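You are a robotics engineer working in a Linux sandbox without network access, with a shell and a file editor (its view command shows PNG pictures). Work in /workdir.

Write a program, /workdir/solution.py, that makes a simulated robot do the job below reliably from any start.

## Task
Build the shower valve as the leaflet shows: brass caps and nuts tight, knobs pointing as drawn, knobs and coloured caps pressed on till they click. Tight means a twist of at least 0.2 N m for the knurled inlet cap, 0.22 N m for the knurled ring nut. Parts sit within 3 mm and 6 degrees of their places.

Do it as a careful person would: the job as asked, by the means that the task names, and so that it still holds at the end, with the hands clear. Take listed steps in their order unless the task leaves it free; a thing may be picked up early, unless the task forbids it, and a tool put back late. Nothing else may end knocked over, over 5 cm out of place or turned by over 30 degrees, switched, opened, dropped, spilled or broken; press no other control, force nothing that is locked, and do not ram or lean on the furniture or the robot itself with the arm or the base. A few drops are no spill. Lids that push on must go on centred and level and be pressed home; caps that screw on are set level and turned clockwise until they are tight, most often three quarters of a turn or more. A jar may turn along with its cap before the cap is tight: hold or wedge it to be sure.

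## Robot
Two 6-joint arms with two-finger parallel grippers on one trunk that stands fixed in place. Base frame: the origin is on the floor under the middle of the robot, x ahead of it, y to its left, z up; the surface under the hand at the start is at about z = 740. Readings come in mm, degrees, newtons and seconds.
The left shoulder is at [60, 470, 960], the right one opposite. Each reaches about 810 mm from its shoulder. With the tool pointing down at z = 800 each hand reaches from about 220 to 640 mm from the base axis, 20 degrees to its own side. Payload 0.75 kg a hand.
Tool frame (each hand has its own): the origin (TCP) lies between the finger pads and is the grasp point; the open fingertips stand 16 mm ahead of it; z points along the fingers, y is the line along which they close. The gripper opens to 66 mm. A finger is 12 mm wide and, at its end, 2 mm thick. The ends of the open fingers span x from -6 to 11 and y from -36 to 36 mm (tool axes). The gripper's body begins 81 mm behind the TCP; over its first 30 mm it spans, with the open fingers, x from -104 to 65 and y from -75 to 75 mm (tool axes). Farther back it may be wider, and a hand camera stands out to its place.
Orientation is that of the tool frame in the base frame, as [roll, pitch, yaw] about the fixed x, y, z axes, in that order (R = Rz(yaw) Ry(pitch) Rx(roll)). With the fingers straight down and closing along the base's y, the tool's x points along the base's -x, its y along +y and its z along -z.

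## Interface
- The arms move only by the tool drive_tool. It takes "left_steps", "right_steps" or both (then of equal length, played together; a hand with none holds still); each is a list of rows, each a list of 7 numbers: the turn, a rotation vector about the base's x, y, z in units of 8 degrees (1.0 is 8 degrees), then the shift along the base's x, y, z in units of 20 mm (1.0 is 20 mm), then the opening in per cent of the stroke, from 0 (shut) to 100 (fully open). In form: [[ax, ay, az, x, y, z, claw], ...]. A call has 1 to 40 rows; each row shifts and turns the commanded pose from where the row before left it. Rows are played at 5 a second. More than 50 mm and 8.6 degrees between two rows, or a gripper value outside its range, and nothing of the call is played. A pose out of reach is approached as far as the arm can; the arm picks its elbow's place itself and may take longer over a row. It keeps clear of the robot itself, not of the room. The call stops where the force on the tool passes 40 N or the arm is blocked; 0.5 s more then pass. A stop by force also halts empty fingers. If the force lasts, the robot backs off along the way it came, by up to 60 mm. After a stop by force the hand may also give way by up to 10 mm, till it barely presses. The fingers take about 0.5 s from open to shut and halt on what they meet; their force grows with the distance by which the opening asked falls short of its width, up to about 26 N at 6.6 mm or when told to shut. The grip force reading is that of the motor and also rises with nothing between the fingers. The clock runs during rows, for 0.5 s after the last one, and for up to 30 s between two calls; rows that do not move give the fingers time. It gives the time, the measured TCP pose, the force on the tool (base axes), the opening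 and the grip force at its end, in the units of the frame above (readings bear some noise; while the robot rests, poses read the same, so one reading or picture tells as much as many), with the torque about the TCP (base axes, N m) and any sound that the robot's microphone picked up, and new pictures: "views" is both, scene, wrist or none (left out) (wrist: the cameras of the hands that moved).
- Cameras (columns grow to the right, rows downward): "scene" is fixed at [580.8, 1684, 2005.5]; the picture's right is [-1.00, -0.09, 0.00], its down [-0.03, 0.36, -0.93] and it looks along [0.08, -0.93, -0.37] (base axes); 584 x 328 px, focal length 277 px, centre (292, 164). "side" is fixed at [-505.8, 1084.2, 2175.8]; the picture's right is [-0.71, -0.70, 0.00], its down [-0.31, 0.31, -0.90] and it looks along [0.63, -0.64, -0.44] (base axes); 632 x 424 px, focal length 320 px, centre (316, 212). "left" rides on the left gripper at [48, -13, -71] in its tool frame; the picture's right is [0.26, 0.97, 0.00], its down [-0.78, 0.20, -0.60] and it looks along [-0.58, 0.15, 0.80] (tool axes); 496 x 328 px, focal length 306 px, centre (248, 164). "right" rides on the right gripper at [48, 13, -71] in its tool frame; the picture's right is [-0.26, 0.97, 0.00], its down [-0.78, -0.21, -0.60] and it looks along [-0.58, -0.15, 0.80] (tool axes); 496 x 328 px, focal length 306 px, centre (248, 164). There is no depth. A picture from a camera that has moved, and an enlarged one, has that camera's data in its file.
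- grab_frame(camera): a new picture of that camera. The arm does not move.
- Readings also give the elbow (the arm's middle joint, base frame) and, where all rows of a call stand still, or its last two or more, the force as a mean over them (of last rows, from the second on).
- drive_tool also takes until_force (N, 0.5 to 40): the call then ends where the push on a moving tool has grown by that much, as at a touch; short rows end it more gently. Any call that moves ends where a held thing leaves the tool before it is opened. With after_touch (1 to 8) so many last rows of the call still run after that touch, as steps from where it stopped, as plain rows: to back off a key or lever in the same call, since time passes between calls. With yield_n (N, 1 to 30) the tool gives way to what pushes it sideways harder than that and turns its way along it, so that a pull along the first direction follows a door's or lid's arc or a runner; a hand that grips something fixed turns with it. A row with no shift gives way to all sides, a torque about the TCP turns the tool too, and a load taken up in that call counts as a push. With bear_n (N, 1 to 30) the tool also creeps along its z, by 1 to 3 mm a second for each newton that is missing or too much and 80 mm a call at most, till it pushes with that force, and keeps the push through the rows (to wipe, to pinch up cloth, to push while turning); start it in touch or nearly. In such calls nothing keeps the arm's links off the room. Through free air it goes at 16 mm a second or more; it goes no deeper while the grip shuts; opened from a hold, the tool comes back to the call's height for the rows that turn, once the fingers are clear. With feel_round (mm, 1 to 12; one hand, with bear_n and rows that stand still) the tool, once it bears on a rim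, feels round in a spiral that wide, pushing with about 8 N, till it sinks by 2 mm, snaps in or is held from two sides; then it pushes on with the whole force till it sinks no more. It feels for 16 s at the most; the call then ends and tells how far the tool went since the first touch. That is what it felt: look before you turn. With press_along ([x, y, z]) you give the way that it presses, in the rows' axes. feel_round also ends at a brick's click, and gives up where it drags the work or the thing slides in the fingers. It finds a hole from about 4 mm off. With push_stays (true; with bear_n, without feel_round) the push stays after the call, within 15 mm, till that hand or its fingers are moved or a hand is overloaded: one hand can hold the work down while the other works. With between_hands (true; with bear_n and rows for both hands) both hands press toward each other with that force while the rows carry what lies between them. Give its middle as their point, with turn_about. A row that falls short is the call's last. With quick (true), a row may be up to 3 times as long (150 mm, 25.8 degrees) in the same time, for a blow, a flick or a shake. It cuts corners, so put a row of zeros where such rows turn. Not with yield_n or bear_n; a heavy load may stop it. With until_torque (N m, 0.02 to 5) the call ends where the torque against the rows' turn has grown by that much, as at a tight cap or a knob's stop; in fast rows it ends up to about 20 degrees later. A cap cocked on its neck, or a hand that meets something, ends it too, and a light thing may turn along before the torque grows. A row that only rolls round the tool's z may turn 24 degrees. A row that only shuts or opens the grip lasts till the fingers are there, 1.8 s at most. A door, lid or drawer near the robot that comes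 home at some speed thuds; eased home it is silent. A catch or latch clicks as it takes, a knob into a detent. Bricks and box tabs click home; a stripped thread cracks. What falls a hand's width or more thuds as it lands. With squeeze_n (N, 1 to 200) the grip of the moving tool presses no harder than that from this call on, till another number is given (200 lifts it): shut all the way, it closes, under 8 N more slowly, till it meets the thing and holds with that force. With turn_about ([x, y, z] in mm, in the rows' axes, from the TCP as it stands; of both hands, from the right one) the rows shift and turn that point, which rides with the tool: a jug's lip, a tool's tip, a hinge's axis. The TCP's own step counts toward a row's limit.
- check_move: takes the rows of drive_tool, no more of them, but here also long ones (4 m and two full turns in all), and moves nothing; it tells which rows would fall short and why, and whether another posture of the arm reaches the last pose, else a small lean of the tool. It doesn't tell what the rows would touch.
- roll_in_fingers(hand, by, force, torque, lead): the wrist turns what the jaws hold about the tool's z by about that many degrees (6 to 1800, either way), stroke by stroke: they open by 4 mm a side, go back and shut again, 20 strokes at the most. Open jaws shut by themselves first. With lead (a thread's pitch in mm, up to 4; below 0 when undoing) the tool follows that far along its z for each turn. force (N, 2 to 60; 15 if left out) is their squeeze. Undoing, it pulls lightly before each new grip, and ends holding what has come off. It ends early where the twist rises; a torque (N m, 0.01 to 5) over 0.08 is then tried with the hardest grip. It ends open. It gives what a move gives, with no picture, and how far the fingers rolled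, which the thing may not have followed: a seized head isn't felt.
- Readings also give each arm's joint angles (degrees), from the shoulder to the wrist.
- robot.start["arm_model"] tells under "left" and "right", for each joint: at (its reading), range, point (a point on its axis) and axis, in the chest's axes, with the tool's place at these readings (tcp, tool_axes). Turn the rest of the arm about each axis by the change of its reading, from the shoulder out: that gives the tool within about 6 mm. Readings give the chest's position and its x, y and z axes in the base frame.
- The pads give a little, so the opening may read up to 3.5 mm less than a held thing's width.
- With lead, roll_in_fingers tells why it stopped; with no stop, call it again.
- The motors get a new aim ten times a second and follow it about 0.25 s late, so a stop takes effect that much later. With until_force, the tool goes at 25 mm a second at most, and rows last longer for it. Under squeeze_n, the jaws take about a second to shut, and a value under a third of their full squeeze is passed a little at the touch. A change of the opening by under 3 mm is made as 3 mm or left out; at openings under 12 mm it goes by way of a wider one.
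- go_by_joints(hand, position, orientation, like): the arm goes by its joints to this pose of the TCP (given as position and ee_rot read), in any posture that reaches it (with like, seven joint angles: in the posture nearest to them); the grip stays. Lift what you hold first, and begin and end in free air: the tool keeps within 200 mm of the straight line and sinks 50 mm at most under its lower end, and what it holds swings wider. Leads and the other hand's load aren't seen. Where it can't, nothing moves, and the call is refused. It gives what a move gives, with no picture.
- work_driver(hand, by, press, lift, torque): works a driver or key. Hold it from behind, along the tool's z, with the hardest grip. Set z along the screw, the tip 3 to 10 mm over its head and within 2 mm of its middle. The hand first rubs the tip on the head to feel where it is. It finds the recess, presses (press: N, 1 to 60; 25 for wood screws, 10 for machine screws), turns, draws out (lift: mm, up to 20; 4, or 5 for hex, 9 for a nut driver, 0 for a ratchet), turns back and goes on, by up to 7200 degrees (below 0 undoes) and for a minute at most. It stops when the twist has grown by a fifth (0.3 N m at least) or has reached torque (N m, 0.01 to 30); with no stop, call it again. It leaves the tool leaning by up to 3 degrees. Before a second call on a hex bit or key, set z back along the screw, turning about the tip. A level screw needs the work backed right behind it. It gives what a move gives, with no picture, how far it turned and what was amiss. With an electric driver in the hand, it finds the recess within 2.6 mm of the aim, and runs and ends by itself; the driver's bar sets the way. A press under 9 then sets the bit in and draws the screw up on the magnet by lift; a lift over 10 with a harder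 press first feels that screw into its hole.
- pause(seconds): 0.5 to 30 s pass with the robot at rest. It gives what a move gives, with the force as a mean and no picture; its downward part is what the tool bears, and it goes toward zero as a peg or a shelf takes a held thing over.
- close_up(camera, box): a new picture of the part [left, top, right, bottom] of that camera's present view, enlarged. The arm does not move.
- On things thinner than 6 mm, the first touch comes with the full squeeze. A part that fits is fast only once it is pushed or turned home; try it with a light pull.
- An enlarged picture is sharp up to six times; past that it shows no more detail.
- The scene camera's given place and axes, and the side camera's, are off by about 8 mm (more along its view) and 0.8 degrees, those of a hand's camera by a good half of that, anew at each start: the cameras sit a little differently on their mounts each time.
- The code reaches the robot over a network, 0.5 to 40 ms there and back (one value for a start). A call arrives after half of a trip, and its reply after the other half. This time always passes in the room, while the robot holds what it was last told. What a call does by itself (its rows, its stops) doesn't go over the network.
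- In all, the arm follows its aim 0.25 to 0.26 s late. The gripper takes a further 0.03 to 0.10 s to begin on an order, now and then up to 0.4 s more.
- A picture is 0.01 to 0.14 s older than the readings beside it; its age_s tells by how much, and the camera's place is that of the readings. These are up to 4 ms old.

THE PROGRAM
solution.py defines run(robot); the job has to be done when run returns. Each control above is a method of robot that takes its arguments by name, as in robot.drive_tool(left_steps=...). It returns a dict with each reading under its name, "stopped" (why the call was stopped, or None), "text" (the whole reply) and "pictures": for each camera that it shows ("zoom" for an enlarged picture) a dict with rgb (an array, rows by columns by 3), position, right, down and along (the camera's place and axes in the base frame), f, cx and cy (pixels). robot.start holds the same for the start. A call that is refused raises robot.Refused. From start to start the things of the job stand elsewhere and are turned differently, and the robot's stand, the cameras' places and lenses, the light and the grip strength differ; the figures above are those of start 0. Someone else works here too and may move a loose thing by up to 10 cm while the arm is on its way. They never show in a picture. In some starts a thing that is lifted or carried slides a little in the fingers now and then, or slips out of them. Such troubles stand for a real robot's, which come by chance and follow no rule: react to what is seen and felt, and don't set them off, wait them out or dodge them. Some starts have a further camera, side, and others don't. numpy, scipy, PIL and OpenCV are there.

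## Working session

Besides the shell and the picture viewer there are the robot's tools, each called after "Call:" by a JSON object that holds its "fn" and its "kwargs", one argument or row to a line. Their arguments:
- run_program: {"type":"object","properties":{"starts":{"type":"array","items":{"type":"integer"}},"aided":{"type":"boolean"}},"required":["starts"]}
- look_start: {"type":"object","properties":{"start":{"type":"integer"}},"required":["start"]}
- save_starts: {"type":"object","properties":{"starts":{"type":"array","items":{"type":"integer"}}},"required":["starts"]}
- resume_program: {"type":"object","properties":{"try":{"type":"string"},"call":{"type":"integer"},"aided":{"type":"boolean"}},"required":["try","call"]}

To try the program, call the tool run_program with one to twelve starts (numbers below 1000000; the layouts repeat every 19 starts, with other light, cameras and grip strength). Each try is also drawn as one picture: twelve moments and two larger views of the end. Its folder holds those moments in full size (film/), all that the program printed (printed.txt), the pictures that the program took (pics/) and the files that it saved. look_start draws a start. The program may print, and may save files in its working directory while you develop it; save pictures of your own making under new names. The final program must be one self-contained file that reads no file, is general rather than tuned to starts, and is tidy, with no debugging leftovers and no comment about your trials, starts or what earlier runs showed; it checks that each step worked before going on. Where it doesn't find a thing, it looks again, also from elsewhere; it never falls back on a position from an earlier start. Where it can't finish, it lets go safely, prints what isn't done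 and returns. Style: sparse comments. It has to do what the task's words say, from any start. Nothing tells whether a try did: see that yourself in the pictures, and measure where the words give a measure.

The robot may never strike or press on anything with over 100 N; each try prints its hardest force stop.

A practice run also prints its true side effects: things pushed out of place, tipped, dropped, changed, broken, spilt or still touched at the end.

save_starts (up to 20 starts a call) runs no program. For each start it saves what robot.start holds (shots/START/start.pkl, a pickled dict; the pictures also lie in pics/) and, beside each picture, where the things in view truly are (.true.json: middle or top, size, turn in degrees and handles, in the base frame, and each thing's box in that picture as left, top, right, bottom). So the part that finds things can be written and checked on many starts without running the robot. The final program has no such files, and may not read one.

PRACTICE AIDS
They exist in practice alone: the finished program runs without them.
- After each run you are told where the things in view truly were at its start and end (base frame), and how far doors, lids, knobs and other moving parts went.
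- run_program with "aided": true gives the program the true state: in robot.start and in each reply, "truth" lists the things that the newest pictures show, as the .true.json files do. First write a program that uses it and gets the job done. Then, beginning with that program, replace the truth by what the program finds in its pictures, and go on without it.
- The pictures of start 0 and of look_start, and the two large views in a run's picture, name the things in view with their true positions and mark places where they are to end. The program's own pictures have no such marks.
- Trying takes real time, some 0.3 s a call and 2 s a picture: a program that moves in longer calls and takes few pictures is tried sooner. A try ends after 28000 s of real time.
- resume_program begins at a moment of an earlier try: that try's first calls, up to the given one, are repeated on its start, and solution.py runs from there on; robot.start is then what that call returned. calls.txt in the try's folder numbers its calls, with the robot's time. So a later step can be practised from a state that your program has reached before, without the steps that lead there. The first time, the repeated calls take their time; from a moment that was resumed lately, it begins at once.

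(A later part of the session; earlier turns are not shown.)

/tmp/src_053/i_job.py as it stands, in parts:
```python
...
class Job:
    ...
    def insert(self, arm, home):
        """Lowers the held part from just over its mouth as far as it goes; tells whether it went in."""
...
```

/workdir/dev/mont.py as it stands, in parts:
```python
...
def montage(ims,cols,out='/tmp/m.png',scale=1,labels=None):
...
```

Call:
{"fn": "run_program", "kwargs": {
  "starts": [198,199,200,201,202,203,204,205],
  "aided": false
}}

```text
start 198: the program ran to its end; ended at 1605 s after 1172 calls; force stops 0; side effects: none; picture: runs/053_start198/film.png
truly, at the start (base frame, mm): shower valve body middle [493.0, 55.0, 770.0], turned 169.0 degrees; check valve insert middle [558.0, 175.0, 747.0], turned 1.0 degrees; chrome sleeve middle [472.0, -179.0, 770.0], turned 21.0 degrees; check valve insert middle [457.0, 313.0, 760.0], turned 97.0 degrees; chrome sleeve middle [472.0, -292.0, 770.0], turned -111.0 degrees; thermostat cartridge middle [473.0, 397.0, 780.0], turned 22.0 degrees; flow cartridge middle [537.0, 513.0, 758.0], turned -5.0 degrees; stop ring middle [614.0, 328.0, 753.0], turned -174.0 degrees; cover plate middle [562.0, -244.0, 760.0], turned -90.0 degrees; knurled inlet cap middle [635.0, 226.0, 754.0], turned 88.0 degrees; knurled inlet cap middle [407.0, 297.0, 760.0], turned 152.0 degrees; knurled ring nut middle [462.0, 202.0, 756.0], turned 177.0 degrees; knurled ring nut middle [533.0, 305.0, 756.0], turned -99.0 degrees; temperature knob middle [533.0, -366.0, 764.0], turned -42.0 degrees; lever knob middle [378.0, -248.0, 764.0], turned -179.0 degrees; index cap middle [414.0, -357.0, 755.0], turned -117.0 degrees
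truly, at the end (base frame, mm): shower valve body middle [432.0, -43.0, 770.0], turned 179.0 degrees; check valve insert middle [330.0, -36.0, 778.0], turned -152.0 degrees; chrome sleeve middle [394.0, -38.0, 797.0], turned 34.0 degrees; chrome sleeve middle [470.0, -40.0, 797.0], turned -94.0 degrees; thermostat cartridge middle [470.0, -40.0, 807.0], turned 179.0 degrees; flow cartridge middle [394.0, -38.0, 807.0], turned 177.0 degrees; cover plate middle [432.0, -39.0, 792.0], turned 179.0 degrees; knurled inlet cap middle [330.0, -36.0, 782.0], turned -32.0 degrees; knurled inlet cap middle [534.0, -40.0, 782.0], turned 8.0 degrees; knurled ring nut middle [470.0, -39.0, 800.0], turned 150.0 degrees; temperature knob middle [470.0, -37.0, 837.0], turned 178.0 degrees; lever knob middle [394.0, -27.0, 837.0], turned 179.0 degrees; index cap middle [470.0, -40.0, 853.0], turned -39.0 degrees; index cap middle [394.0, -38.0, 853.0], turned -87.0 degrees; valve parts board middle [479.0, 327.0, 744.0], turned -90.0 degrees; valve trim board middle [472.0, -243.0, 748.0], turned -90.0 degrees
The shower valve is built.

start 199: the program ran to its end; ended at 1465 s after 1085 calls; force stops 1, the hardest at 40 N; side effects: none; picture: runs/053_start199/film.png
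truly, at the start (base frame, mm): shower valve body middle [397.0, 93.0, 770.0], turned -57.0 degrees; check valve insert middle [492.0, 401.0, 760.0], turned 56.0 degrees; chrome sleeve middle [390.0, -252.0, 770.0], turned -65.0 degrees; thermostat cartridge middle [408.0, 552.0, 780.0], turned 63.0 degrees; flow cartridge middle [402.0, 422.0, 780.0], turned 28.0 degrees; stop ring middle [474.0, 540.0, 753.0], turned -69.0 degrees; cover plate middle [470.0, -185.0, 760.0], turned -90.0 degrees; knurled inlet cap middle [471.0, 455.0, 760.0], turned 150.0 degrees; knurled ring nut middle [295.0, 539.0, 756.0], turned -141.0 degrees; knurled ring nut middle [289.0, 472.0, 756.0], turned -92.0 degrees; temperature knob middle [300.0, -105.0, 764.0], turned -90.0 degrees; lever knob middle [268.0, -184.0, 764.0], turned -45.0 degrees; index cap middle [368.0, -84.0, 755.0], turned -138.0 degrees; valve parts board middle [371.0, 442.0, 744.0], turned -92.0 degrees; valve trim board middle [380.0, -185.0, 748.0], turned -90.0 degrees; green plug middle [574.0, 457.0, 754.0], turned -90.0 degrees
truly, at the end (base frame, mm): shower valve body middle [332.0, 13.0, 770.0], turned 14.0 degrees; chrome sleeve middle [370.0, 17.0, 797.0], turned -140.0 degrees; chrome sleeve middle [296.0, -1.0, 797.0], turned -42.0 degrees; thermostat cartridge middle [297.0, 0.0, 807.0], turned 12.0 degrees; flow cartridge middle [370.0, 17.0, 807.0], turned 13.0 degrees; stop ring middle [297.0, -1.0, 823.0], turned -64.0 degrees; cover plate middle [333.0, 8.0, 792.0], turned 14.0 degrees; knurled inlet cap middle [234.0, -16.0, 782.0], turned 173.0 degrees; knurled inlet cap middle [432.0, 32.0, 782.0], turned -101.0 degrees; knurled ring nut middle [296.0, -1.0, 800.0], turned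 -134.0 degrees; knurled ring nut middle [370.0, 17.0, 800.0], turned -79.0 degrees; temperature knob middle [297.0, -3.0, 837.0], turned 14.0 degrees; lever knob middle [373.0, 6.0, 837.0], turned 15.0 degrees; index cap middle [297.0, 0.0, 853.0], turned -136.0 degrees; index cap middle [370.0, 17.0, 853.0], turned -150.0 degrees; valve parts board middle [371.0, 442.0, 744.0], turned -92.0 degrees
The shower valve is built.

start 200: the program ran to its end; ended at 2840 s after 2156 calls; force stops 0; side effects: none; picture: runs/053_start200/film.png
truly, at the start (base frame, mm): shower valve body middle [422.0, 48.0, 770.0], turned -168.0 degrees; chrome sleeve middle [288.0, -192.0, 770.0], turned 106.0 degrees; chrome sleeve middle [365.0, -247.0, 770.0], turned -79.0 degrees; thermostat cartridge middle [506.0, 375.0, 780.0], turned -48.0 degrees; flow cartridge middle [487.0, 511.0, 754.0], turned 55.0 degrees; stop ring middle [402.0, 390.0, 753.0], turned 87.0 degrees; cover plate middle [470.0, -285.0, 760.0], turned -90.0 degrees; knurled inlet cap middle [220.0, 308.0, 754.0], turned -173.0 degrees; knurled inlet cap middle [503.0, 218.0, 760.0], turned -172.0 degrees; knurled ring nut middle [359.0, 285.0, 756.0], turned 98.0 degrees; knurled ring nut middle [376.0, 213.0, 756.0], turned -59.0 degrees; temperature knob middle [352.0, -424.0, 761.0], turned -22.0 degrees; lever knob middle [291.0, -285.0, 764.0], turned -90.0 degrees; index cap middle [465.0, -153.0, 747.0], turned -172.0 degrees; valve parts board middle [380.0, 325.0, 744.0], turned -90.0 degrees; valve trim board middle [380.0, -285.0, 748.0], turned -90.0 degrees
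truly, at the end (base frame, mm): shower valve body middle [321.0, -74.0, 770.0], turned -164.0 degrees; chrome sleeve middle [356.0, -60.0, 797.0], turned 96.0 degrees; chrome sleeve middle [283.0, -81.0, 797.0], turned -47.0 degrees; stop ring middle [356.0, -58.0, 823.0], turned 38.0 degrees; cover plate middle [320.0, -71.0, 792.0], turned -164.0 degrees; knurled inlet cap middle [222.0, -98.0, 782.0], turned 9.0 degrees; knurled inlet cap middle [418.0, -41.0, 782.0], turned 140.0 degrees; temperature knob middle [286.0, -81.0, 837.0], turned 81.0 degrees; lever knob middle [358.0, -69.0, 837.0], turned 11.0 degrees; index cap middle [443.0, -203.0, 755.0], turned 135.0 degrees; index cap middle [383.0, -322.0, 755.0], turned -127.0 degrees; valve parts board middle [380.0, 325.0, 744.0], turned -90.0 degrees; valve trim board middle [382.0, -286.0, 748.0], turned -92.0 degrees; blue plug middle [572.0, 483.0, 754.0], turned -90.0 degrees; blue plug middle [572.0, 441.0, 754.0], turned -90.0 degrees; red plug middle [574.0, -443.0, 754.0], turned -90.0 degrees
Trying again: the stop ring is no longer where it was
Trying again: the grip on the lever knob failed
Trying again: the grip on the lever knob failed
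Trying again: the red cap did not go in
Trying again: the red cap did not go in
Trying again: the red cap did not go in
Trying again: the red cap did not go in
Trying again: the red cap did not go in
Trying again: the red cap did not go in
Trying again: the red cap did not go in
Trying again: the red cap did not go in
Stopped: the red cap did not go in
Not done: red cap, blue cap

start 201: the program ran to its end; ended at 1887 s after 1366 calls; force stops 0; side effects: none; picture: runs/053_start201/film.png
truly, at the start (base frame, mm): shower valve body middle [536.0, -55.0, 770.0], turned 84.0 degrees; check valve insert middle [553.0, 195.0, 760.0], turned 163.0 degrees; chrome sleeve middle [520.0, -522.0, 768.0], turned -169.0 degrees; check valve insert middle [348.0, 211.0, 760.0], turned 42.0 degrees; chrome sleeve middle [558.0, -264.0, 770.0], turned 115.0 degrees; thermostat cartridge middle [464.0, 397.0, 757.0], turned -1.0 degrees; flow cartridge middle [593.0, 329.0, 780.0], turned -29.0 degrees; stop ring middle [392.0, 209.0, 753.0], turned -147.0 degrees; cover plate middle [570.0, -385.0, 760.0], turned -90.0 degrees; knurled inlet cap middle [382.0, 74.0, 754.0], turned 179.0 degrees; knurled inlet cap middle [384.0, 144.0, 760.0], turned -140.0 degrees; knurled ring nut middle [518.0, 295.0, 756.0], turned -131.0 degrees; knurled ring nut middle [503.0, 137.0, 756.0], turned 102.0 degrees; temperature knob middle [412.0, -293.0, 764.0], turned -68.0 degrees; lever knob middle [391.0, -385.0, 764.0], turned -90.0 degrees; index cap middle [462.0, -389.0, 755.0], turned 109.0 degrees
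truly, at the end (base frame, mm): shower valve body middle [370.0, -46.0, 770.0], turned 76.0 degrees; check valve insert middle [351.0, -146.0, 778.0], turned -123.0 degrees; chrome sleeve middle [383.0, -11.0, 797.0], turned -91.0 degrees; chrome sleeve middle [365.0, -85.0, 797.0], turned 148.0 degrees; thermostat cartridge middle [365.0, -84.0, 807.0], turned 76.0 degrees; flow cartridge middle [384.0, -10.0, 807.0], turned 76.0 degrees; cover plate middle [374.0, -49.0, 792.0], turned 76.0 degrees; knurled inlet cap middle [399.0, 52.0, 782.0], turned -100.0 degrees; knurled inlet cap middle [350.0, -146.0, 782.0], turned -67.0 degrees; knurled ring nut middle [366.0, -84.0, 800.0], turned 179.0 degrees; knurled ring nut middle [384.0, -10.0, 800.0], turned 62.0 degrees; temperature knob middle [368.0, -85.0, 837.0], turned 75.0 degrees; lever knob middle [394.0, -13.0, 837.0], turned 76.0 degrees; index cap middle [365.0, -84.0, 853.0], turned 142.0 degrees; index cap middle [384.0, -10.0, 853.0], turned 166.0 degrees; valve trim board middle [480.0, -385.0, 748.0], turned -90.0 degrees
Trying again: the check valve does not sit right
The shower valve is built.

start 202: the program ran to its end; ended at 1513 s after 1153 calls; force stops 0; side effects: none; picture: runs/053_start202/film.png
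truly, at the start (base frame, mm): shower valve body middle [371.0, -149.0, 770.0], turned -179.0 degrees; check valve insert middle [473.0, 146.0, 760.0], turned 99.0 degrees; chrome sleeve middle [267.0, -311.0, 770.0], turned -82.0 degrees; check valve insert middle [375.0, 213.0, 760.0], turned 78.0 degrees; chrome sleeve middle [267.0, -504.0, 770.0], turned -49.0 degrees; thermostat cartridge middle [500.0, 310.0, 780.0], turned 53.0 degrees; flow cartridge middle [247.0, 135.0, 780.0], turned -70.0 degrees; stop ring middle [470.0, 226.0, 753.0], turned -80.0 degrees; cover plate middle [463.0, -398.0, 760.0], turned -85.0 degrees; knurled inlet cap middle [324.0, 349.0, 760.0], turned 52.0 degrees; knurled inlet cap middle [510.0, 256.0, 760.0], turned 180.0 degrees; knurled ring nut middle [392.0, 317.0, 756.0], turned 78.0 degrees; knurled ring nut middle [322.0, 132.0, 756.0], turned 99.0 degrees; temperature knob middle [293.0, -387.0, 764.0], turned -6.0 degrees; lever knob middle [398.0, -484.0, 764.0], turned 13.0 degrees; index cap middle [369.0, -297.0, 755.0], turned -40.0 degrees
truly, at the end (base frame, mm): shower valve body middle [326.0, -112.0, 770.0], turned 177.0 degrees; chrome sleeve middle [364.0, -110.0, 797.0], turned -75.0 degrees; check valve insert middle [225.0, -103.0, 778.0], turned 73.0 degrees; chrome sleeve middle [288.0, -106.0, 797.0], turned 18.0 degrees; thermostat cartridge middle [364.0, -109.0, 807.0], turned 175.0 degrees; flow cartridge middle [288.0, -106.0, 807.0], turned 176.0 degrees; stop ring middle [364.0, -109.0, 823.0], turned -117.0 degrees; cover plate middle [325.0, -108.0, 792.0], turned 177.0 degrees; knurled inlet cap middle [428.0, -113.0, 782.0], turned -8.0 degrees; knurled inlet cap middle [225.0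, -103.0, 782.0], turned 157.0 degrees; knurled ring nut middle [364.0, -109.0, 800.0], turned 27.0 degrees; knurled ring nut middle [289.0, -106.0, 800.0], turned 69.0 degrees; temperature knob middle [364.0, -107.0, 837.0], turned 177.0 degrees; lever knob middle [289.0, -95.0, 837.0], turned 176.0 degrees; index cap middle [364.0, -109.0, 853.0], turned -26.0 degrees; index cap middle [288.0, -106.0, 853.0], turned -18.0 degrees
The shower valve is built.

start 203: the program ran to its end; ended at 2932 s after 1735 calls; force stops 0; side effects: none; picture: runs/053_start203/film.png
truly, at the start (base frame, mm): shower valve body middle [365.0, 123.0, 770.0], turned 158.0 degrees; check valve insert middle [368.0, 498.0, 760.0], turned -171.0 degrees; chrome sleeve middle [381.0, -129.0, 770.0], turned 97.0 degrees; check valve insert middle [263.0, 330.0, 760.0], turned -120.0 degrees; chrome sleeve middle [259.0, -372.0, 769.0], turned -32.0 degrees; thermostat cartridge middle [464.0, 555.0, 758.0], turned 55.0 degrees; flow cartridge middle [429.0, 299.0, 780.0], turned 27.0 degrees; stop ring middle [409.0, 421.0, 753.0], turned 154.0 degrees; cover plate middle [464.0, -240.0, 760.0], turned -87.0 degrees; knurled inlet cap middle [514.0, 318.0, 760.0], turned 129.0 degrees; knurled inlet cap middle [288.0, 283.0, 760.0], turned 137.0 degrees; knurled ring nut middle [442.0, 510.0, 753.0], turned 91.0 degrees; knurled ring nut middle [295.0, 403.0, 756.0], turned -102.0 degrees; temperature knob middle [300.0, -126.0, 764.0], turned -139.0 degrees; lever knob middle [286.0, -251.0, 764.0], turned -87.0 degrees; index cap middle [325.0, -337.0, 755.0], turned 114.0 degrees
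truly, at the end (base frame, mm): shower valve body middle [342.0, -43.0, 770.0], turned 167.0 degrees; chrome sleeve middle [381.0, -46.0, 797.0], turned 101.0 degrees; chrome sleeve middle [306.0, -30.0, 797.0], turned 34.0 degrees; thermostat cartridge middle [381.0, -46.0, 807.0], turned 165.0 degrees; flow cartridge middle [306.0, -30.0, 807.0], turned 167.0 degrees; stop ring middle [380.0, -46.0, 823.0], turned 76.0 degrees; cover plate middle [441.0, -243.0, 778.0], turned -87.0 degrees; knurled inlet cap middle [443.0, -61.0, 782.0], turned 37.0 degrees; knurled inlet cap middle [244.0, -15.0, 782.0], turned 120.0 degrees; knurled ring nut middle [306.0, -30.0, 800.0], turned -78.0 degrees; knurled ring nut middle [380.0, -47.0, 800.0], turned 152.0 degrees; temperature knob middle [302.0, -126.0, 764.0], turned -139.0 degrees; lever knob middle [286.0, -251.0, 764.0], turned -87.0 degrees; index cap middle [325.0, -337.0, 755.0], turned 113.0 degrees; index cap middle [388.0, -332.0, 755.0], turned 126.0 degrees; valve parts board middle [380.0, 375.0, 744.0], turned -90.0 degrees
Trying again: the grip on the cover plate failed
Trying again: the cover plate was not found
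Trying again: the cover plate was not found
Trying again: the cover plate was not found
Trying again: the cover plate was not found
Trying again: the cover plate was not found
Trying again: the cover plate was not found
Trying again: the cover plate was not found
Stopped: the cover plate was not found
Not done: cover plate, temperature knob, lever knob, red cap, blue cap

start 204: the program ran to its end; ended at 1512 s after 1115 calls; force stops 0; side effects: none; picture: runs/053_start204/film.png
truly, at the start (base frame, mm): shower valve body middle [439.0, 117.0, 770.0], turned 129.0 degrees; check valve insert middle [535.0, 358.0, 760.0], turned 144.0 degrees; chrome sleeve middle [392.0, -116.0, 770.0], turned 60.0 degrees; check valve insert middle [478.0, 357.0, 760.0], turned 149.0 degrees; chrome sleeve middle [430.0, -185.0, 770.0], turned -90.0 degrees; thermostat cartridge middle [398.0, 387.0, 780.0], turned 14.0 degrees; flow cartridge middle [447.0, 245.0, 758.0], turned -51.0 degrees; stop ring middle [459.0, 484.0, 753.0], turned -124.0 degrees; cover plate middle [520.0, -185.0, 760.0], turned -90.0 degrees; knurled inlet cap middle [385.0, 290.0, 756.0], turned -19.0 degrees; knurled inlet cap middle [542.0, 287.0, 756.0], turned 86.0 degrees; knurled ring nut middle [339.0, 549.0, 756.0], turned -43.0 degrees; knurled ring nut middle [337.0, 444.0, 756.0], turned 77.0 degrees; temperature knob middle [444.0, -321.0, 761.0], turned 95.0 degrees; lever knob middle [341.0, -185.0, 764.0], turned -90.0 degrees; index cap middle [394.0, -279.0, 755.0], turned 3.0 degrees
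truly, at the end (base frame, mm): shower valve body middle [379.0, 25.0, 770.0], turned 6.0 degrees; chrome sleeve middle [342.0, 16.0, 797.0], turned 72.0 degrees; chrome sleeve middle [417.0, 24.0, 797.0], turned -83.0 degrees; thermostat cartridge middle [342.0, 16.0, 807.0], turned 6.0 degrees; flow cartridge middle [417.0, 24.0, 807.0], turned 7.0 degrees; stop ring middle [342.0, 15.0, 823.0], turned 92.0 degrees; cover plate middle [380.0, 21.0, 792.0], turned 7.0 degrees; knurled inlet cap middle [481.0, 32.0, 782.0], turned -113.0 degrees; knurled inlet cap middle [278.0, 9.0, 782.0], turned -69.0 degrees; knurled ring nut middle [342.0, 16.0, 800.0], turned 135.0 degrees; knurled ring nut middle [418.0, 24.0, 800.0], turned -128.0 degrees; temperature knob middle [342.0, 13.0, 837.0], turned 7.0 degrees; lever knob middle [418.0, 14.0, 837.0], turned 3.0 degrees; index cap middle [342.0, 16.0, 853.0], turned 31.0 degrees; index cap middle [417.0, 24.0, 853.0], turned -25.0 degrees; valve parts board middle [430.0, 425.0, 744.0], turned -90.0 degrees
Trying again: the inlet cap is no longer where it was
The shower valve is built.

start 205: the program ran to its end; ended at 1648 s after 1243 calls; force stops 0; side effects: none; picture: runs/053_start205/film.png
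truly, at the start (base frame, mm): shower valve body middle [497.0, -20.0, 770.0], turned -108.0 degrees; check valve insert middle [429.0, 349.0, 760.0], turned -68.0 degrees; chrome sleeve middle [461.0, -222.0, 768.0], turned 163.0 degrees; check valve insert middle [289.0, 380.0, 760.0], turned -124.0 degrees; chrome sleeve middle [441.0, -415.0, 770.0], turned -141.0 degrees; thermostat cartridge middle [320.0, 166.0, 780.0], turned 46.0 degrees; flow cartridge middle [522.0, 191.0, 780.0], turned -31.0 degrees; stop ring middle [553.0, 263.0, 753.0], turned 133.0 degrees; cover plate middle [522.0, -358.0, 760.0], turned -90.0 degrees; knurled inlet cap middle [384.0, 187.0, 760.0], turned 83.0 degrees; knurled inlet cap middle [349.0, 256.0, 760.0], turned -2.0 degrees; knurled ring nut middle [419.0, 403.0, 753.0], turned -139.0 degrees; knurled ring nut middle [442.0, 249.0, 756.0], turned 120.0 degrees; temperature knob middle [393.0, -226.0, 763.0], turned -12.0 degrees; lever knob middle [343.0, -357.0, 764.0], turned -90.0 degrees; index cap middle [408.0, -326.0, 755.0], turned 78.0 degrees
truly, at the end (base frame, mm): shower valve body middle [380.0, -85.0, 770.0], turned 151.0 degrees; chrome sleeve middle [349.0, -63.0, 797.0], turned -178.0 degrees; chrome sleeve middle [416.0, -98.0, 797.0], turned -103.0 degrees; thermostat cartridge middle [415.0, -99.0, 807.0], turned 151.0 degrees; flow cartridge middle [349.0, -63.0, 807.0], turned 151.0 degrees; stop ring middle [415.0, -98.0, 823.0], turned 78.0 degrees; cover plate middle [382.0, -81.0, 809.0], turned 152.0 degrees; knurled inlet cap middle [293.0, -32.0, 782.0], turned 18.0 degrees; knurled inlet cap middle [472.0, -130.0, 782.0], turned -158.0 degrees; knurled ring nut middle [349.0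, -63.0, 800.0], turned 163.0 degrees; knurled ring nut middle [416.0, -99.0, 800.0], turned 69.0 degrees; temperature knob middle [417.0, -97.0, 837.0], turned 151.0 degrees; lever knob middle [354.0, -54.0, 837.0], turned 151.0 degrees; index cap middle [415.0, -99.0, 853.0], turned 102.0 degrees; index cap middle [349.0, -63.0, 853.0], turned -28.0 degrees; valve trim board middle [432.0, -358.0, 748.0], turned -90.0 degrees
Trying again: the ring nut is no longer where it was
The shower valve is built.
```

```bash
cd /workdir/dev
cat > last.py <<'EOF'
# last.py RUN i j cols scale : the program's pictures number i..j (python slice, counted in order)
import sys,glob,cv2,os
sys.path.insert(0,'/workdir/dev')
from mont import montage
run=sorted(glob.glob(f'/workdir/runs/{sys.argv[1]}*'))[0]
fs=[f for c,f in sorted((int(os.path.basename(f).split('_')[0]),f) for f in glob.glob(run+'/pics/*.png'))]
print(len(fs));fs=fs[int(sys.argv[2]):int(sys.argv[3])]
montage([cv2.imread(f)[...,::-1] for f in fs],int(sys.argv[4]),scale=float(sys.argv[5]),labels=[os.path.basename(f)[:-4] for f in fs])
EOF
python last.py 053_start205 -52 -28 6 0.52
```

```text
210
```

View /tmp/m.png

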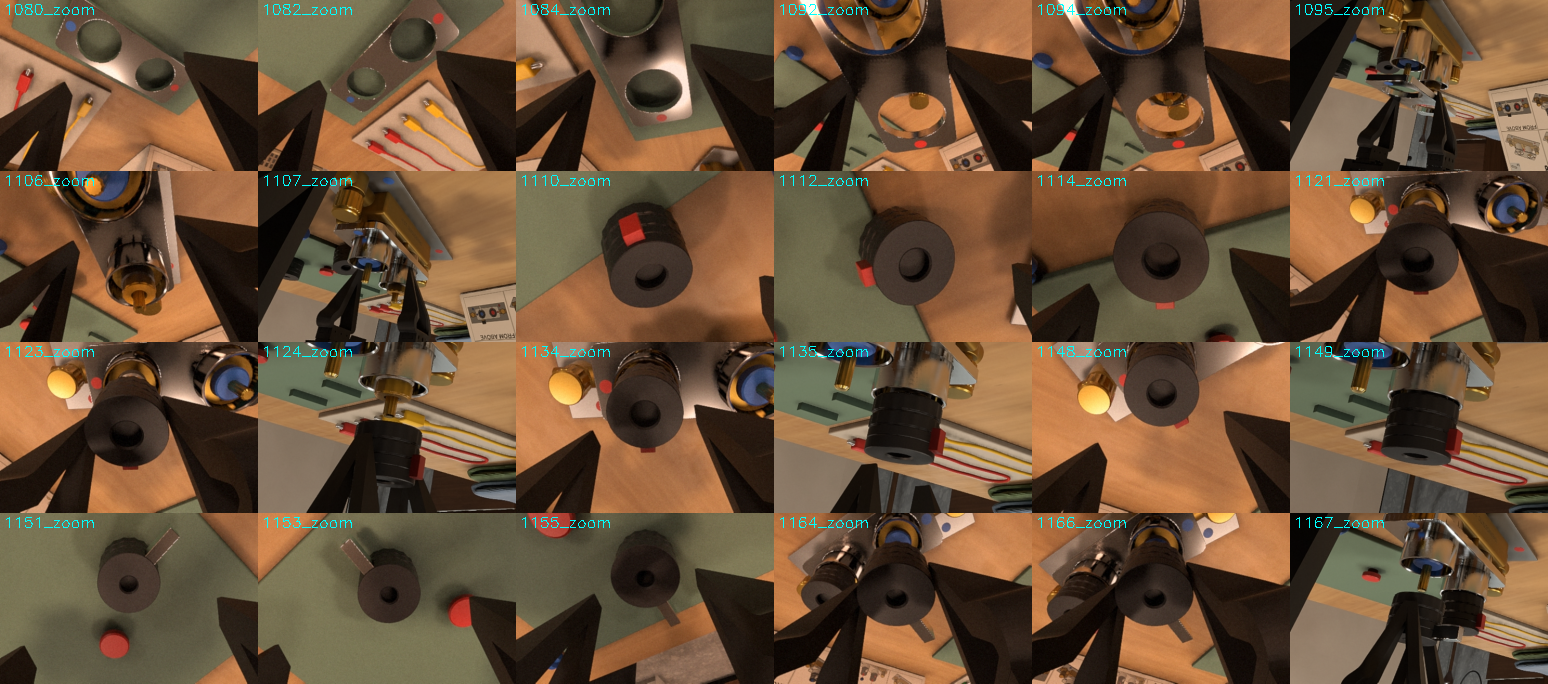

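```bash
cd /workdir/dev; wc -l src/*.py ../solution.py; cat src/i_job.py
```

```text
   121 src/a_kin.py
   254 src/b_arm.py
   143 src/c_view.py
   282 src/d_shape.py
   169 src/e_things.py
   194 src/ee_search.py
   115 src/f_calib.py
   243 src/g_bench.py
   248 src/h_plan.py
   444 src/i_job.py
    13 src/z_run.py
  2187 ../solution.py
  4413 total

# ----------------------------------------------------------------- the job

PITCH = 1.5


def between_pads(held, kind):
    """Shut pads centre a part and lay its axis in their plane."""
    if endwise(inv(held)):
        return pose((0, -apply(held, kind.shape.middle)[1], 0)) @ held
    axis = held[:3, 2]
    point = apply(held, (kind.tips + 3) * Z)
    R = swing(axis, axis * (1, 0, 1)) @ held[:3, :3]
    if kind is PLATE:
        R = swing(R[:, 1], np.sign(R[1, 1]) * Y) @ R
    return pose(point * (1, 0, 1) - R[:, 2] * (kind.tips + 3), R)


class Job:
    def __init__(self, robot):
        self.bench = Bench(robot)
        self.planner = Planner(self.bench)
        self.carried, self.held, self.brought = None, None, None

    def slide_body(self, step, turning=False):
        """Slides the body over the table till the arm that works next reaches it with ease."""
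        bench, body = self.bench, self.bench.body
        for _ in range(4):
            effort = self.planner.outlook(body.T[None], step, turning)[0]
            plan = self.planner.shift(step, turning) if effort > 7 else None
            note("effort", effort, plan and (plan[0].hand, plan[1][:3, 3], angle(plan[1][:3, 2], -Z) / DEG, gap(plan[2], body.T) * K6))
            if plan is None:
                break
            arm, grasp, goal = plan
            arm.claw = 100.0
            bench.move(arm, raised(body.T @ grasp, 30))
            arm.line(raised(body.T @ grasp, 22))
            arm.settle(raised(body.T @ grasp, 22), 1.5, 2)
            arm.line(body.T @ grasp, 6)
            if abs(arm.grip(0) - 51) < 5:
                held = inv(arm.tool()) @ body.T
                arm.drag(goal @ inv(held))
                note("slid", arm.force, arm.torque, arm.width, gap(arm.tool() @ held, goal) * K6)
                arm.relax()
                bench.place_body(arm.tool() @ held if arm.reply["stopped"] else goal)
            note("block", arm.width)
            arm.grip(STROKE)
            arm.line(raised(arm.tool(), 45), 10)
            bench.follow_body(arm, 6)

    def pick(self, arm, part, grasp):
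        bench, kind = self.bench, part.kind
        depth = TIP - apply(inv(grasp), part.shape.points)[:, 2].min()
        before = part.T @ grasp @ pose(-(depth + 12) * Z)
        arm.claw = 100 * opening(kind, grasp) / STROKE
        bench.move(arm, before)
        view, others = arm.picture(part.middle(), 2 * part.shape.radius + 25), bench.things(part, False)
        cover = variances((1.5, 1.5, 0.5), (1, 1, 2 if kind.keyed else 0.01))
        T = locate(part.shape, [view], part.T, cover, others)[0]
        share = evidence(kind, [view], T, others)[1]
        note("pre", kind.name, gap(T, part.T) * K6, share)
        show(view, [(part.shape, T)])
        if share < 0.3:
            raise Trouble(f"the {kind.name} is no longer where it was")
        part.T = T
        arm.line(T @ grasp @ pose(-5 * Z), 8)
        arm.settle(T @ grasp @ pose(-5 * Z), 1.2, 2)
        arm.line(T @ grasp, 4)
        arm.settle(T @ grasp, 0.8, 3)
        if abs(gap(T @ grasp, arm.tool())[2]) > 1.6:
            arm.line(T @ grasp, 4)
        width = arm.grip(0)
        held = inv(arm.tool()) @ T
        note("grip", width, gap(held, inv(grasp)) * K6, arm.force)
        if not -5.5 < width - thickness(kind, grasp) < 3 or norm(gap(T @ grasp, arm.tool())[:3]) > 6:
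            self.planner.failed.append(T @ grasp)
            arm.grip(opening(kind, grasp))
            arm.line(before)
            raise Trouble(f"the grip on the {kind.name} failed")
        self.carried, self.held = part, between_pads(held, kind)
        bench.parts.remove(part)
        arm.line(raised(arm.tool(), 20), 8)

    def carry(self, arm, T):
        """Takes the held part to a pose and sees whether it has slid on the way."""
        part = self.carried
        self.bench.move(arm, T @ inv(self.held), (part.shape, self.held))
        middle = apply(arm.tool() @ self.held, part.shape.middle) - 10 * Z
        held = self.regard(arm, [arm.picture(middle, 2 * part.shape.radius + 50)], 30)
        if norm(gap(held, self.held)[:3]) > 3.5:
            self.held = held

    def regard(self, arm, views, room):
        """The held part's pose in the tool frame; it may have slid down between the pads by some mm."""
        kind, tool = self.carried.kind, arm.tool()
        hand, T = [(hand_shape(arm.width), tool)], tool @ self.held
        down = unit(tool[2, 1] * tool[:3, 1] - Z)
        options = [pose(d * down) @ T for d in np.arange(0, room, 2.0)]
        slid = max(options, key=lambda U: merit([Sight(kind.shape, v, U, 200, hand) for v in views], U[None], 1.3)[0])
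        axes = np.kron(np.eye(2), tool[:3, :3])
        cover = axes @ variances((1.5, 0.5, 2), (0.7, 4, 1.5 if kind.keyed else 0.01)) @ axes.T
        T, met = locate(kind.shape, views, T, cover, hand)
        if norm(gap(slid, T)[:3]) > 3:
            U, better = locate(kind.shape, views, slid, cover, hand)
            note("slid?", gap(U, T)[:3], met, better)
            T = U if better > 1.15 * met else T
        if kind in CARTRIDGES:
            T = find_key(kind, views, T, hand, 30)[0]
        note("held", gap(inv(tool) @ T, self.held) * K6, met, arm.width)
        for view in views:
            show(view, [(kind.shape, T)], hand)
        return inv(tool) @ T

    def let_go(self, arm):
        part, top = self.carried, apply(self.held, self.carried.shape.points)[:, 2].min()
        arm.relax()
        part.T = arm.tool() @ self.held
        self.carried = None
        arm.grip(opening(part.kind, inv(self.held), 9))
        arm.line(arm.tool() @ pose(-(TIP - top + 10) * Z), 8)

    def set_down(self, arm, goal):
        part = self.carried
        goal = raised(goal, self.bench.floor(apply(goal, part.shape.middle)) - lowest(part.shape, goal))
        self.carry(arm, raised(goal, 28))
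        arm.line(raised(goal, 4) @ inv(self.held), 6)
        for depth in (0.5, 2, 4):
            arm.line(raised(goal, -depth) @ inv(self.held), 3, touching=True)
            note("set down", arm.force, gap(arm.tool() @ self.held, goal) * K6)
            if arm.force[2] > 4:
                break
        self.let_go(arm)
        part.astray = True
        self.bench.parts.append(part)

    def restand(self, user, part):
        """Sets a part down where and how an arm can grasp it better."""
        arm = self.bench.reaching(user, part.middle())
        grasp, T = self.planner.restand(arm, part, user)
        self.pick(arm, part, grasp)
        self.set_down(arm, T @ inv(grasp))

    def views(self, arm, point, span, others):
        """Enlarged views from the hand and from the side, both tied to the body as the hand sees it."""
        bench, body = self.bench, self.bench.body
        views = [a.picture(point, span) for a in (arm, bench.watch(arm))]
        others = others + [(hand_shape(arm.width), arm.tool())]
        seen, met = locate(body.shape, views[:1], body.T, variances((1.5, 1.5, 0.4), (0.15, 0.15, 0.5)), others)
        side, met2 = locate(body.shape, views[1:], seen, variances(1.5, 0.2), others)
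        note("body", gap(seen, body.T) * K6, met, gap(side, seen)[:3], met2)
        if max(met, met2) < 0.17:
            raise Trouble("the body is no longer where it was")
        views[1].fix = seen @ inv(side)
        bench.place_body(seen)
        return views, seen

    def sight(self, arm, place):
        """Measures the held part and the body; gives the body's pose as the hand sees it."""
        kind, T = self.carried.kind, arm.tool() @ self.held
        mouth = apply(self.bench.body.T, place[:3, 3] + (kind.entry - kind.seat) * Z)
        span = 2 * kind.shape.radius + 45 + max(T[2, 3] - mouth[2] - 10, 0)
        views, seen = self.views(arm, (apply(T, kind.shape.middle) + mouth) / 2, span, [(kind.shape, T)])
        self.held = self.regard(arm, views, max(T[2, 3] - mouth[2] + 2, 4))
        return seen

    def wiggle(self, arm, T, down, side):
        """Bears down with a sideways force that goes round, so that a part slides off a chamfer."""
        turns = np.arange(12) * np.pi / 3
        forces = [side * np.array([np.cos(a), np.sin(a), 0]) - down * Z for a in turns] + [-down * Z]
        arm.drive([arm.joints(T)] * len(forces), touching=True, sliding=False, loads=[arm.bend(f) for f in forces])

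    def insert(self, arm, home):
        """Lowers the held part from just over its mouth as far as it goes; tells whether it went in."""
        kind = self.carried.kind
        log = []

        def tool(z, spin=0):
            return raised(home, z - kind.seat) @ spun(spin * DEG) @ inv(self.held)

        def foot():
            F = inv(home) @ arm.tool() @ self.held
            text = f"{(F[:3, 3] + kind.seat * Z).round(1)}F{arm.force[2]:.0f}/{norm(arm.force[:2]):.0f}"
            log.append(text) if text not in log else None
            return F[2, 3] + kind.seat

        for z in (4.5, 1.5):
            arm.line(tool(kind.entry + z))
            log.append(str(foot())[:0])
        arm.line(tool(kind.entry - 3.5), 4, touching=True)
        if foot() > kind.entry - 2.8 and arm.force[2] < 4:
            arm.line(tool(kind.entry - 5), 4, touching=True)
        if foot() > kind.entry - 2.8:
            log.append("W")
            self.wiggle(arm, tool(kind.entry - 4), 10, 1.3)
        for force in (2, 2, 4, 7, 10, 13, 13, 13) if kind in (CHECK, THERMOSTAT, FLOW) else (2, 2, 2, 4, 6):
            z = foot()
            if z < kind.start + 0.7 or force > 2 and (z > kind.entry - 3 or z < kind.start + 1.7):
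                break
            log.append(f"p{force}")
            arm.push(tool(max(kind.start - 1.5, z - 10)), force)
        if kind in CARTRIDGES and kind.start + 2 < foot() < kind.start + 5:
            for spin in (5, -5, 12, -12):
                log.append(f"spin{spin}")
                arm.push(tool(kind.start - 1.5, spin), 12)
                if foot() < kind.start + 2:
                    break
            arm.push(tool(kind.start - 1.5, 0.2 * spin), 12)
        if kind.start + 2.5 < foot() < kind.entry - 3:
            log.append("W2")
            self.wiggle(arm, tool(max(foot() - 4, kind.start)), 12, 2.5)
            for _ in range(3):
                if foot() > kind.start + 1.7:
                    arm.push(tool(max(kind.start - 1.5, foot() - 10)), 8)
        note("insert", foot(), *log, arm.heard)
        return foot() < min(kind.start + 2.5, kind.entry - 2.5)

    def put_on(self, arm, place):
        """Brings the held part to its place on the body, puts it in and lets go of it."""
        bench, part, kind = self.bench, self.carried, self.carried.kind
        points = bench.body.shape.points
        under = norm(points[:, :2] - place[:2, 3], axis=1) < norm(kind.shape.points[:, :2], axis=1).max() + 3
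        hover = max(points[under, 2].max(), kind.entry) + 8
        seen = bench.body.T

        def over(z):
            return seen @ raised(place, z - kind.seat)

        bench.watch(arm)
        self.carry(arm, over(hover + 20))
        for attempt in range(8):
            height = hover if attempt % 4 == 0 else kind.entry + 8
            arm.line(over(height) @ inv(self.held), 6 if attempt else 10, touching=attempt > 0)
            if attempt % 2 == 0:
                seen = self.sight(arm, place)
            if abs(arm.width - kind.width) > 6 or apply(self.held, kind.shape.points)[:, 2].min() > TIP - 2:
                raise Trouble(f"the {kind.name} has slid too far in the fingers")
            if height > kind.entry + 12:
                arm.line(over(hover - 3) @ inv(self.held))
                arm.line(over(kind.entry + 8) @ inv(self.held), 8)
            if self.insert(arm, seen @ place):
                self.let_go(arm)
                return part.T
        raise Trouble(f"the {kind.name} did not go in")

    def measure(self, arm, kind, T):
        """Where a part sits on the body, in the body's frame; None if it is not seen there."""
        body = self.bench.body
        views, seen = self.views(arm, apply(T, kind.shape.middle), 2 * kind.shape.radius + 45, [(kind.shape, T)])
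        others = [(body.shape, seen), (hand_shape(arm.width), arm.tool())]
        cover = variances((0.7, 0.7, 3), (1.5, 1.5, 3 if kind.keyed else 0.01))
        U, met = locate(kind.shape, views, T, cover, others, 4)
        if kind in CARTRIDGES:
            U = find_key(kind, views, U, others, 4)[0]
        for view in views:
            show(view, [others[0], (kind.shape, U)], others[1:])
        F = inv(seen) @ U
        note("MEASURE", kind.name, F[:3, 3], angle(F[:3, 2], Z) / DEG, heading(F[:, 0]) / DEG, met,
             np.array([Sight(kind.shape, v, U, 400, others).score(U[None], 0.5) for v in views]).ravel(), truth_near(kind, U))
        colour, edges = Sight(kind.shape, views[0], U, 400, others).score(U[None], 0.5)
        return F if met > 0.14 and colour + edges > 0.58 else None

    def press(self, arm, kind, F):
        """Presses a part home with the fingertips; tells whether it took the full force and clicked."""
        body, (face, width) = self.bench.body, kind.press

        def tool(z):
            return arm.touching(apply(body.T, (F[0, 3], 0, z + face)))

        def foot():
            return apply(arm.tool(), TIPS)[2] - TABLE - face

        log = []
        arm.travel(tool(F[2, 3] + kind.height - face + 9))
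        arm.grip(width)
        arm.line(tool(F[2, 3] + 9), 6)
        arm.line(tool(F[2, 3] + 4))
        arm.settle(tool(F[2, 3] + 4), 1, 2)
        arm.line(tool(F[2, 3] + 1.5))
        for force in (2, 8, 13, 18, 22, 26, 30):
            arm.push(tool(max(kind.seat - 4, foot() - 4.5)), force)
            log.append(f"{force}:{foot():.1f}F{arm.force[2]:.0f}/{norm(arm.force[:2]):.0f}")
            firm = bool(arm.reply["stopped"]) or arm.force[2] > 29
            if firm:
                break
        if foot() > kind.seat + 2:
            self.wiggle(arm, tool(foot() - 2), 18, 2.5)
            log.append(f"W{foot():.1f}")
        note("press", *log, arm.heard)
        arm.relax()
        arm.line(raised(arm.tool(), 35), 8)
        arm.grip(opening(kind))
        return firm and (kind not in CLICKING or any(sound in arm.heard for sound in ("snap", "click")))

    def tighten(self, arm, enough):
        """Turns on in small steps till the torque is enough or the pads slip; gives the highest torque."""
        peak = 0
        log = []
        for step in range(14):
            arm.twist(3.5 * DEG, hold=1)
            torque = arm.steady_torque()
            peak = max(peak, torque)
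            log.append(round(100 * torque))
            if peak > enough or peak > max(torque + 0.07, 0.17) or step > 3 and peak < 0.075:
                break
        note("tighten", log, arm.width)
        return peak

    def swing_back(self, arm, lift):
        """Rolls the open fingers back for the next stroke, lifted over the body's pins."""
        if lift:
            arm.line(raised(arm.tool(), lift), 8)
        arm.twist(-150 * DEG - arm.q[5], pace=20 * DEG, quick=True)
        if arm.reply["stopped"]:
            raise Trouble("the fingers caught on the body")

    def screw(self, arm, kind, F):
        """Turns a cap or nut down stroke by stroke, and then tight; gives the highest torque."""
        def tool():
            z = max(F[2, 3] - PITCH * turned / (2 * np.pi), kind.seat)
            z += TIP + (min(kind.tips, 4.5) if snug else kind.tips)
            T = arm.plumb(apply(self.bench.body.T, (F[0, 3], 0, z)), (7 * len(peaks) - 155) * DEG)
            return T @ pose(-1.5 * snug * X)

        turned, peaks, snug = 0, [], F[2, 3] < kind.seat + 0.8
        arm.claw = 100 * (kind.width + 9) / STROKE
        self.bench.move(arm, raised(tool(), kind.height + 5))
        arm.line(raised(tool(), 3), 6)
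        for _ in range(12):
            arm.line(tool(), 4)
            arm.settle(tool(), 0.8, 3)
            if abs(arm.grip(0) - kind.width) > 4:
                raise Trouble(f"the {kind.name} is not between the fingers")
            if not snug:
                turned += arm.twist(275 * DEG, 4, until_torque=0.12)
            if snug or arm.reply["stopped"]:
                peaks.append(self.tighten(arm, kind.torque + 0.09))
                snug = peaks[-1] > 0.1
            arm.relax()
            arm.grip(kind.width + 9)
            if max(peaks, default=0) > kind.torque + 0.09 or len(peaks) > 3:
                break
            self.swing_back(arm, 16 if kind is INLET_CAP else 0)
        note("screw", turned / DEG, np.array(peaks), arm.heard)
        arm.line(raised(arm.tool(), kind.height + 7), 8)
        return max(peaks, default=0)

    def fetch(self, arm, step):
        """Takes a step's part, after setting it down better if need be; gives its place on the body."""
        bench, (kind, at) = self.bench, step
        for tries in range(6):
            part = bench.find(arm, kind)
            cost, grasp, goal = self.planner.direct(arm, part, bench.body.T @ pose((at, 0, kind.seat)))
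            note("plan", kind.name, part.tilt() / DEG, cost, grasp is not None and angle(grasp[:3, 2], -Z) / DEG)
            if cost < (np.inf if tries else 12) and not (part.key_hidden and tries < 3):
                self.pick(arm, part, grasp)
                return inv(bench.body.T) @ goal
            self.restand(arm, part)
        raise Trouble(f"the {kind.name} could not be stood up")

    def drive_home(self, arm, step, F):
        """Screws or presses a part home that has been put on; gives where it then sits."""
        bench, (kind, at), torque = self.bench, step, 0
        if kind.torque:
            self.slide_body(step, True)
            arm = min(bench.arms, key=lambda a: a.distance(apply(bench.body.T, F[:3, 3])) - 25 * (a is arm))
        for tries in range(3):
            if kind.torque:
                torque = max(torque, self.screw(arm, kind, F))
                done = torque > kind.torque + (0.09, 0.06, 0.03)[tries]
            else:
                done = self.press(arm, kind, F) or tries == 2
            F = self.measure(arm, kind, bench.body.T @ pose((at, 0, kind.seat), F[:3, :3]))
            if F is None or done and sits(step, F, kind.seat + 1.5):
                break
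        return F if done else None

    def build(self, step):
        """Does a step; after a mishap at the body it first looks whether the part is on it already."""
        bench, (kind, at) = self.bench, step
        arm, F = bench.arms[step in TRIM_STEPS], None
        if self.brought == step:
            T = bench.body.T @ pose((at, 0, kind.start))
            bench.look(arm, apply(T, kind.shape.middle), 150)
            F = self.measure(arm, kind, T)
            if F is not None and not sits(step, F, kind.start + 3):
                bench.parts.append(Part(kind, bench.body.T @ F, True))
                F = None
        if F is None:
            self.slide_body(step)
            place = self.fetch(arm, step)
            self.brought, arm.heard = step, ""
            F = self.measure(arm, kind, self.put_on(arm, place))
        if F is None or not sits(step, F, kind.start + 3):
            raise Trouble(f"the {kind.name} does not sit right")
        if kind.torque or kind.press:
            F = self.drive_home(arm, step, F)
        if F is None or not sits(step, F, kind.seat + 1.8):
            raise Trouble(f"the {kind.name} is not home")
        bench.fitted.append(step)
        bench.body.shape = body_shape(bench.fitted)

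    def recover(self):
        """After a mishap: empties the hand and lifts it clear."""
        bench, arm, part = self.bench, self.bench.busy, self.carried
        arm.relax()
        if part is not None and arm.width < 3:
            T = arm.tool() @ self.held
            bench.parts.append(Part(part.kind, raised(T, bench.floor(T[:3, 3]) - lowest(part.shape, T)), True))
            self.carried = part = None
        if part is None:
            arm.grip(min(arm.width + 9, STROKE))
        if arm.tool()[2, 3] < bench.overhead() + 20:
            arm.line(raised(arm.tool(), bench.overhead() + 20 - arm.tool()[2, 3]), 8)
        if part is not None:
            self.set_down(arm, self.planner.put_back(arm, part, inv(self.held)))

    def complete(self, step, tries=9):
        for attempt in range(1, tries + 1):
            try:
                if attempt > 1:
                    self.recover()
                    self.bench.follow_body(self.bench.busy, 4)
                return self.build(step)
            except Exception as trouble:
                note("TROUBLE", repr(trouble), "" if isinstance(trouble, Trouble) else traceback.format_exc()[-700:])
                if attempt == tries:
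                    raise
                print("Trying again:", trouble)

    def withdraw(self, after_mishap):
        """Leaves both hands empty and clear of the work."""
        moves = [self.recover] * 2 * after_mishap + [arm.park for arm in self.bench.arms]
        for move in moves:
            try:
                move()
            except Exception as trouble:
                print("While withdrawing:", trouble)


def sits(step, F, height):
    """Whether a part at F in the body's frame is on its place, no higher than this."""
    kind, at = step
    straight = angle(F[:3, 2], Z) < 5 * DEG and not (kind.keyed and abs(heading(F[:, 0])) > 5 * DEG)
    return straight and norm(F[:2, 3] - (at, 0)) < 2.5 and F[2, 3] < height
```

```bash
cd /workdir/dev; export OPENBLAS_NUM_THREADS=1; python last.py 053_start205 -28 999 6 0.52; cat last.py; ls ../runs/053_start205 | head; cat ../runs/053_start205/printed.txt | tail -20
```

```text
210
# last.py RUN i j cols scale : the program's pictures number i..j (python slice, counted in order)
import sys,glob,cv2,os
sys.path.insert(0,'/workdir/dev')
from mont import montage
run=sorted(glob.glob(f'/workdir/runs/{sys.argv[1]}*'))[0]
fs=[f for c,f in sorted((int(os.path.basename(f).split('_')[0]),f) for f in glob.glob(run+'/pics/*.png'))]
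print(len(fs));fs=fs[int(sys.argv[2]):int(sys.argv[3])]
montage([cv2.imread(f)[...,::-1] for f in fs],int(sys.argv[4]),scale=float(sys.argv[5]),labels=[os.path.basename(f)[:-4] for f in fs])
calls.txt
film
film.png
pics
printed.txt
solution.py
Trying again: the ring nut is no longer where it was
The shower valve is built.
```

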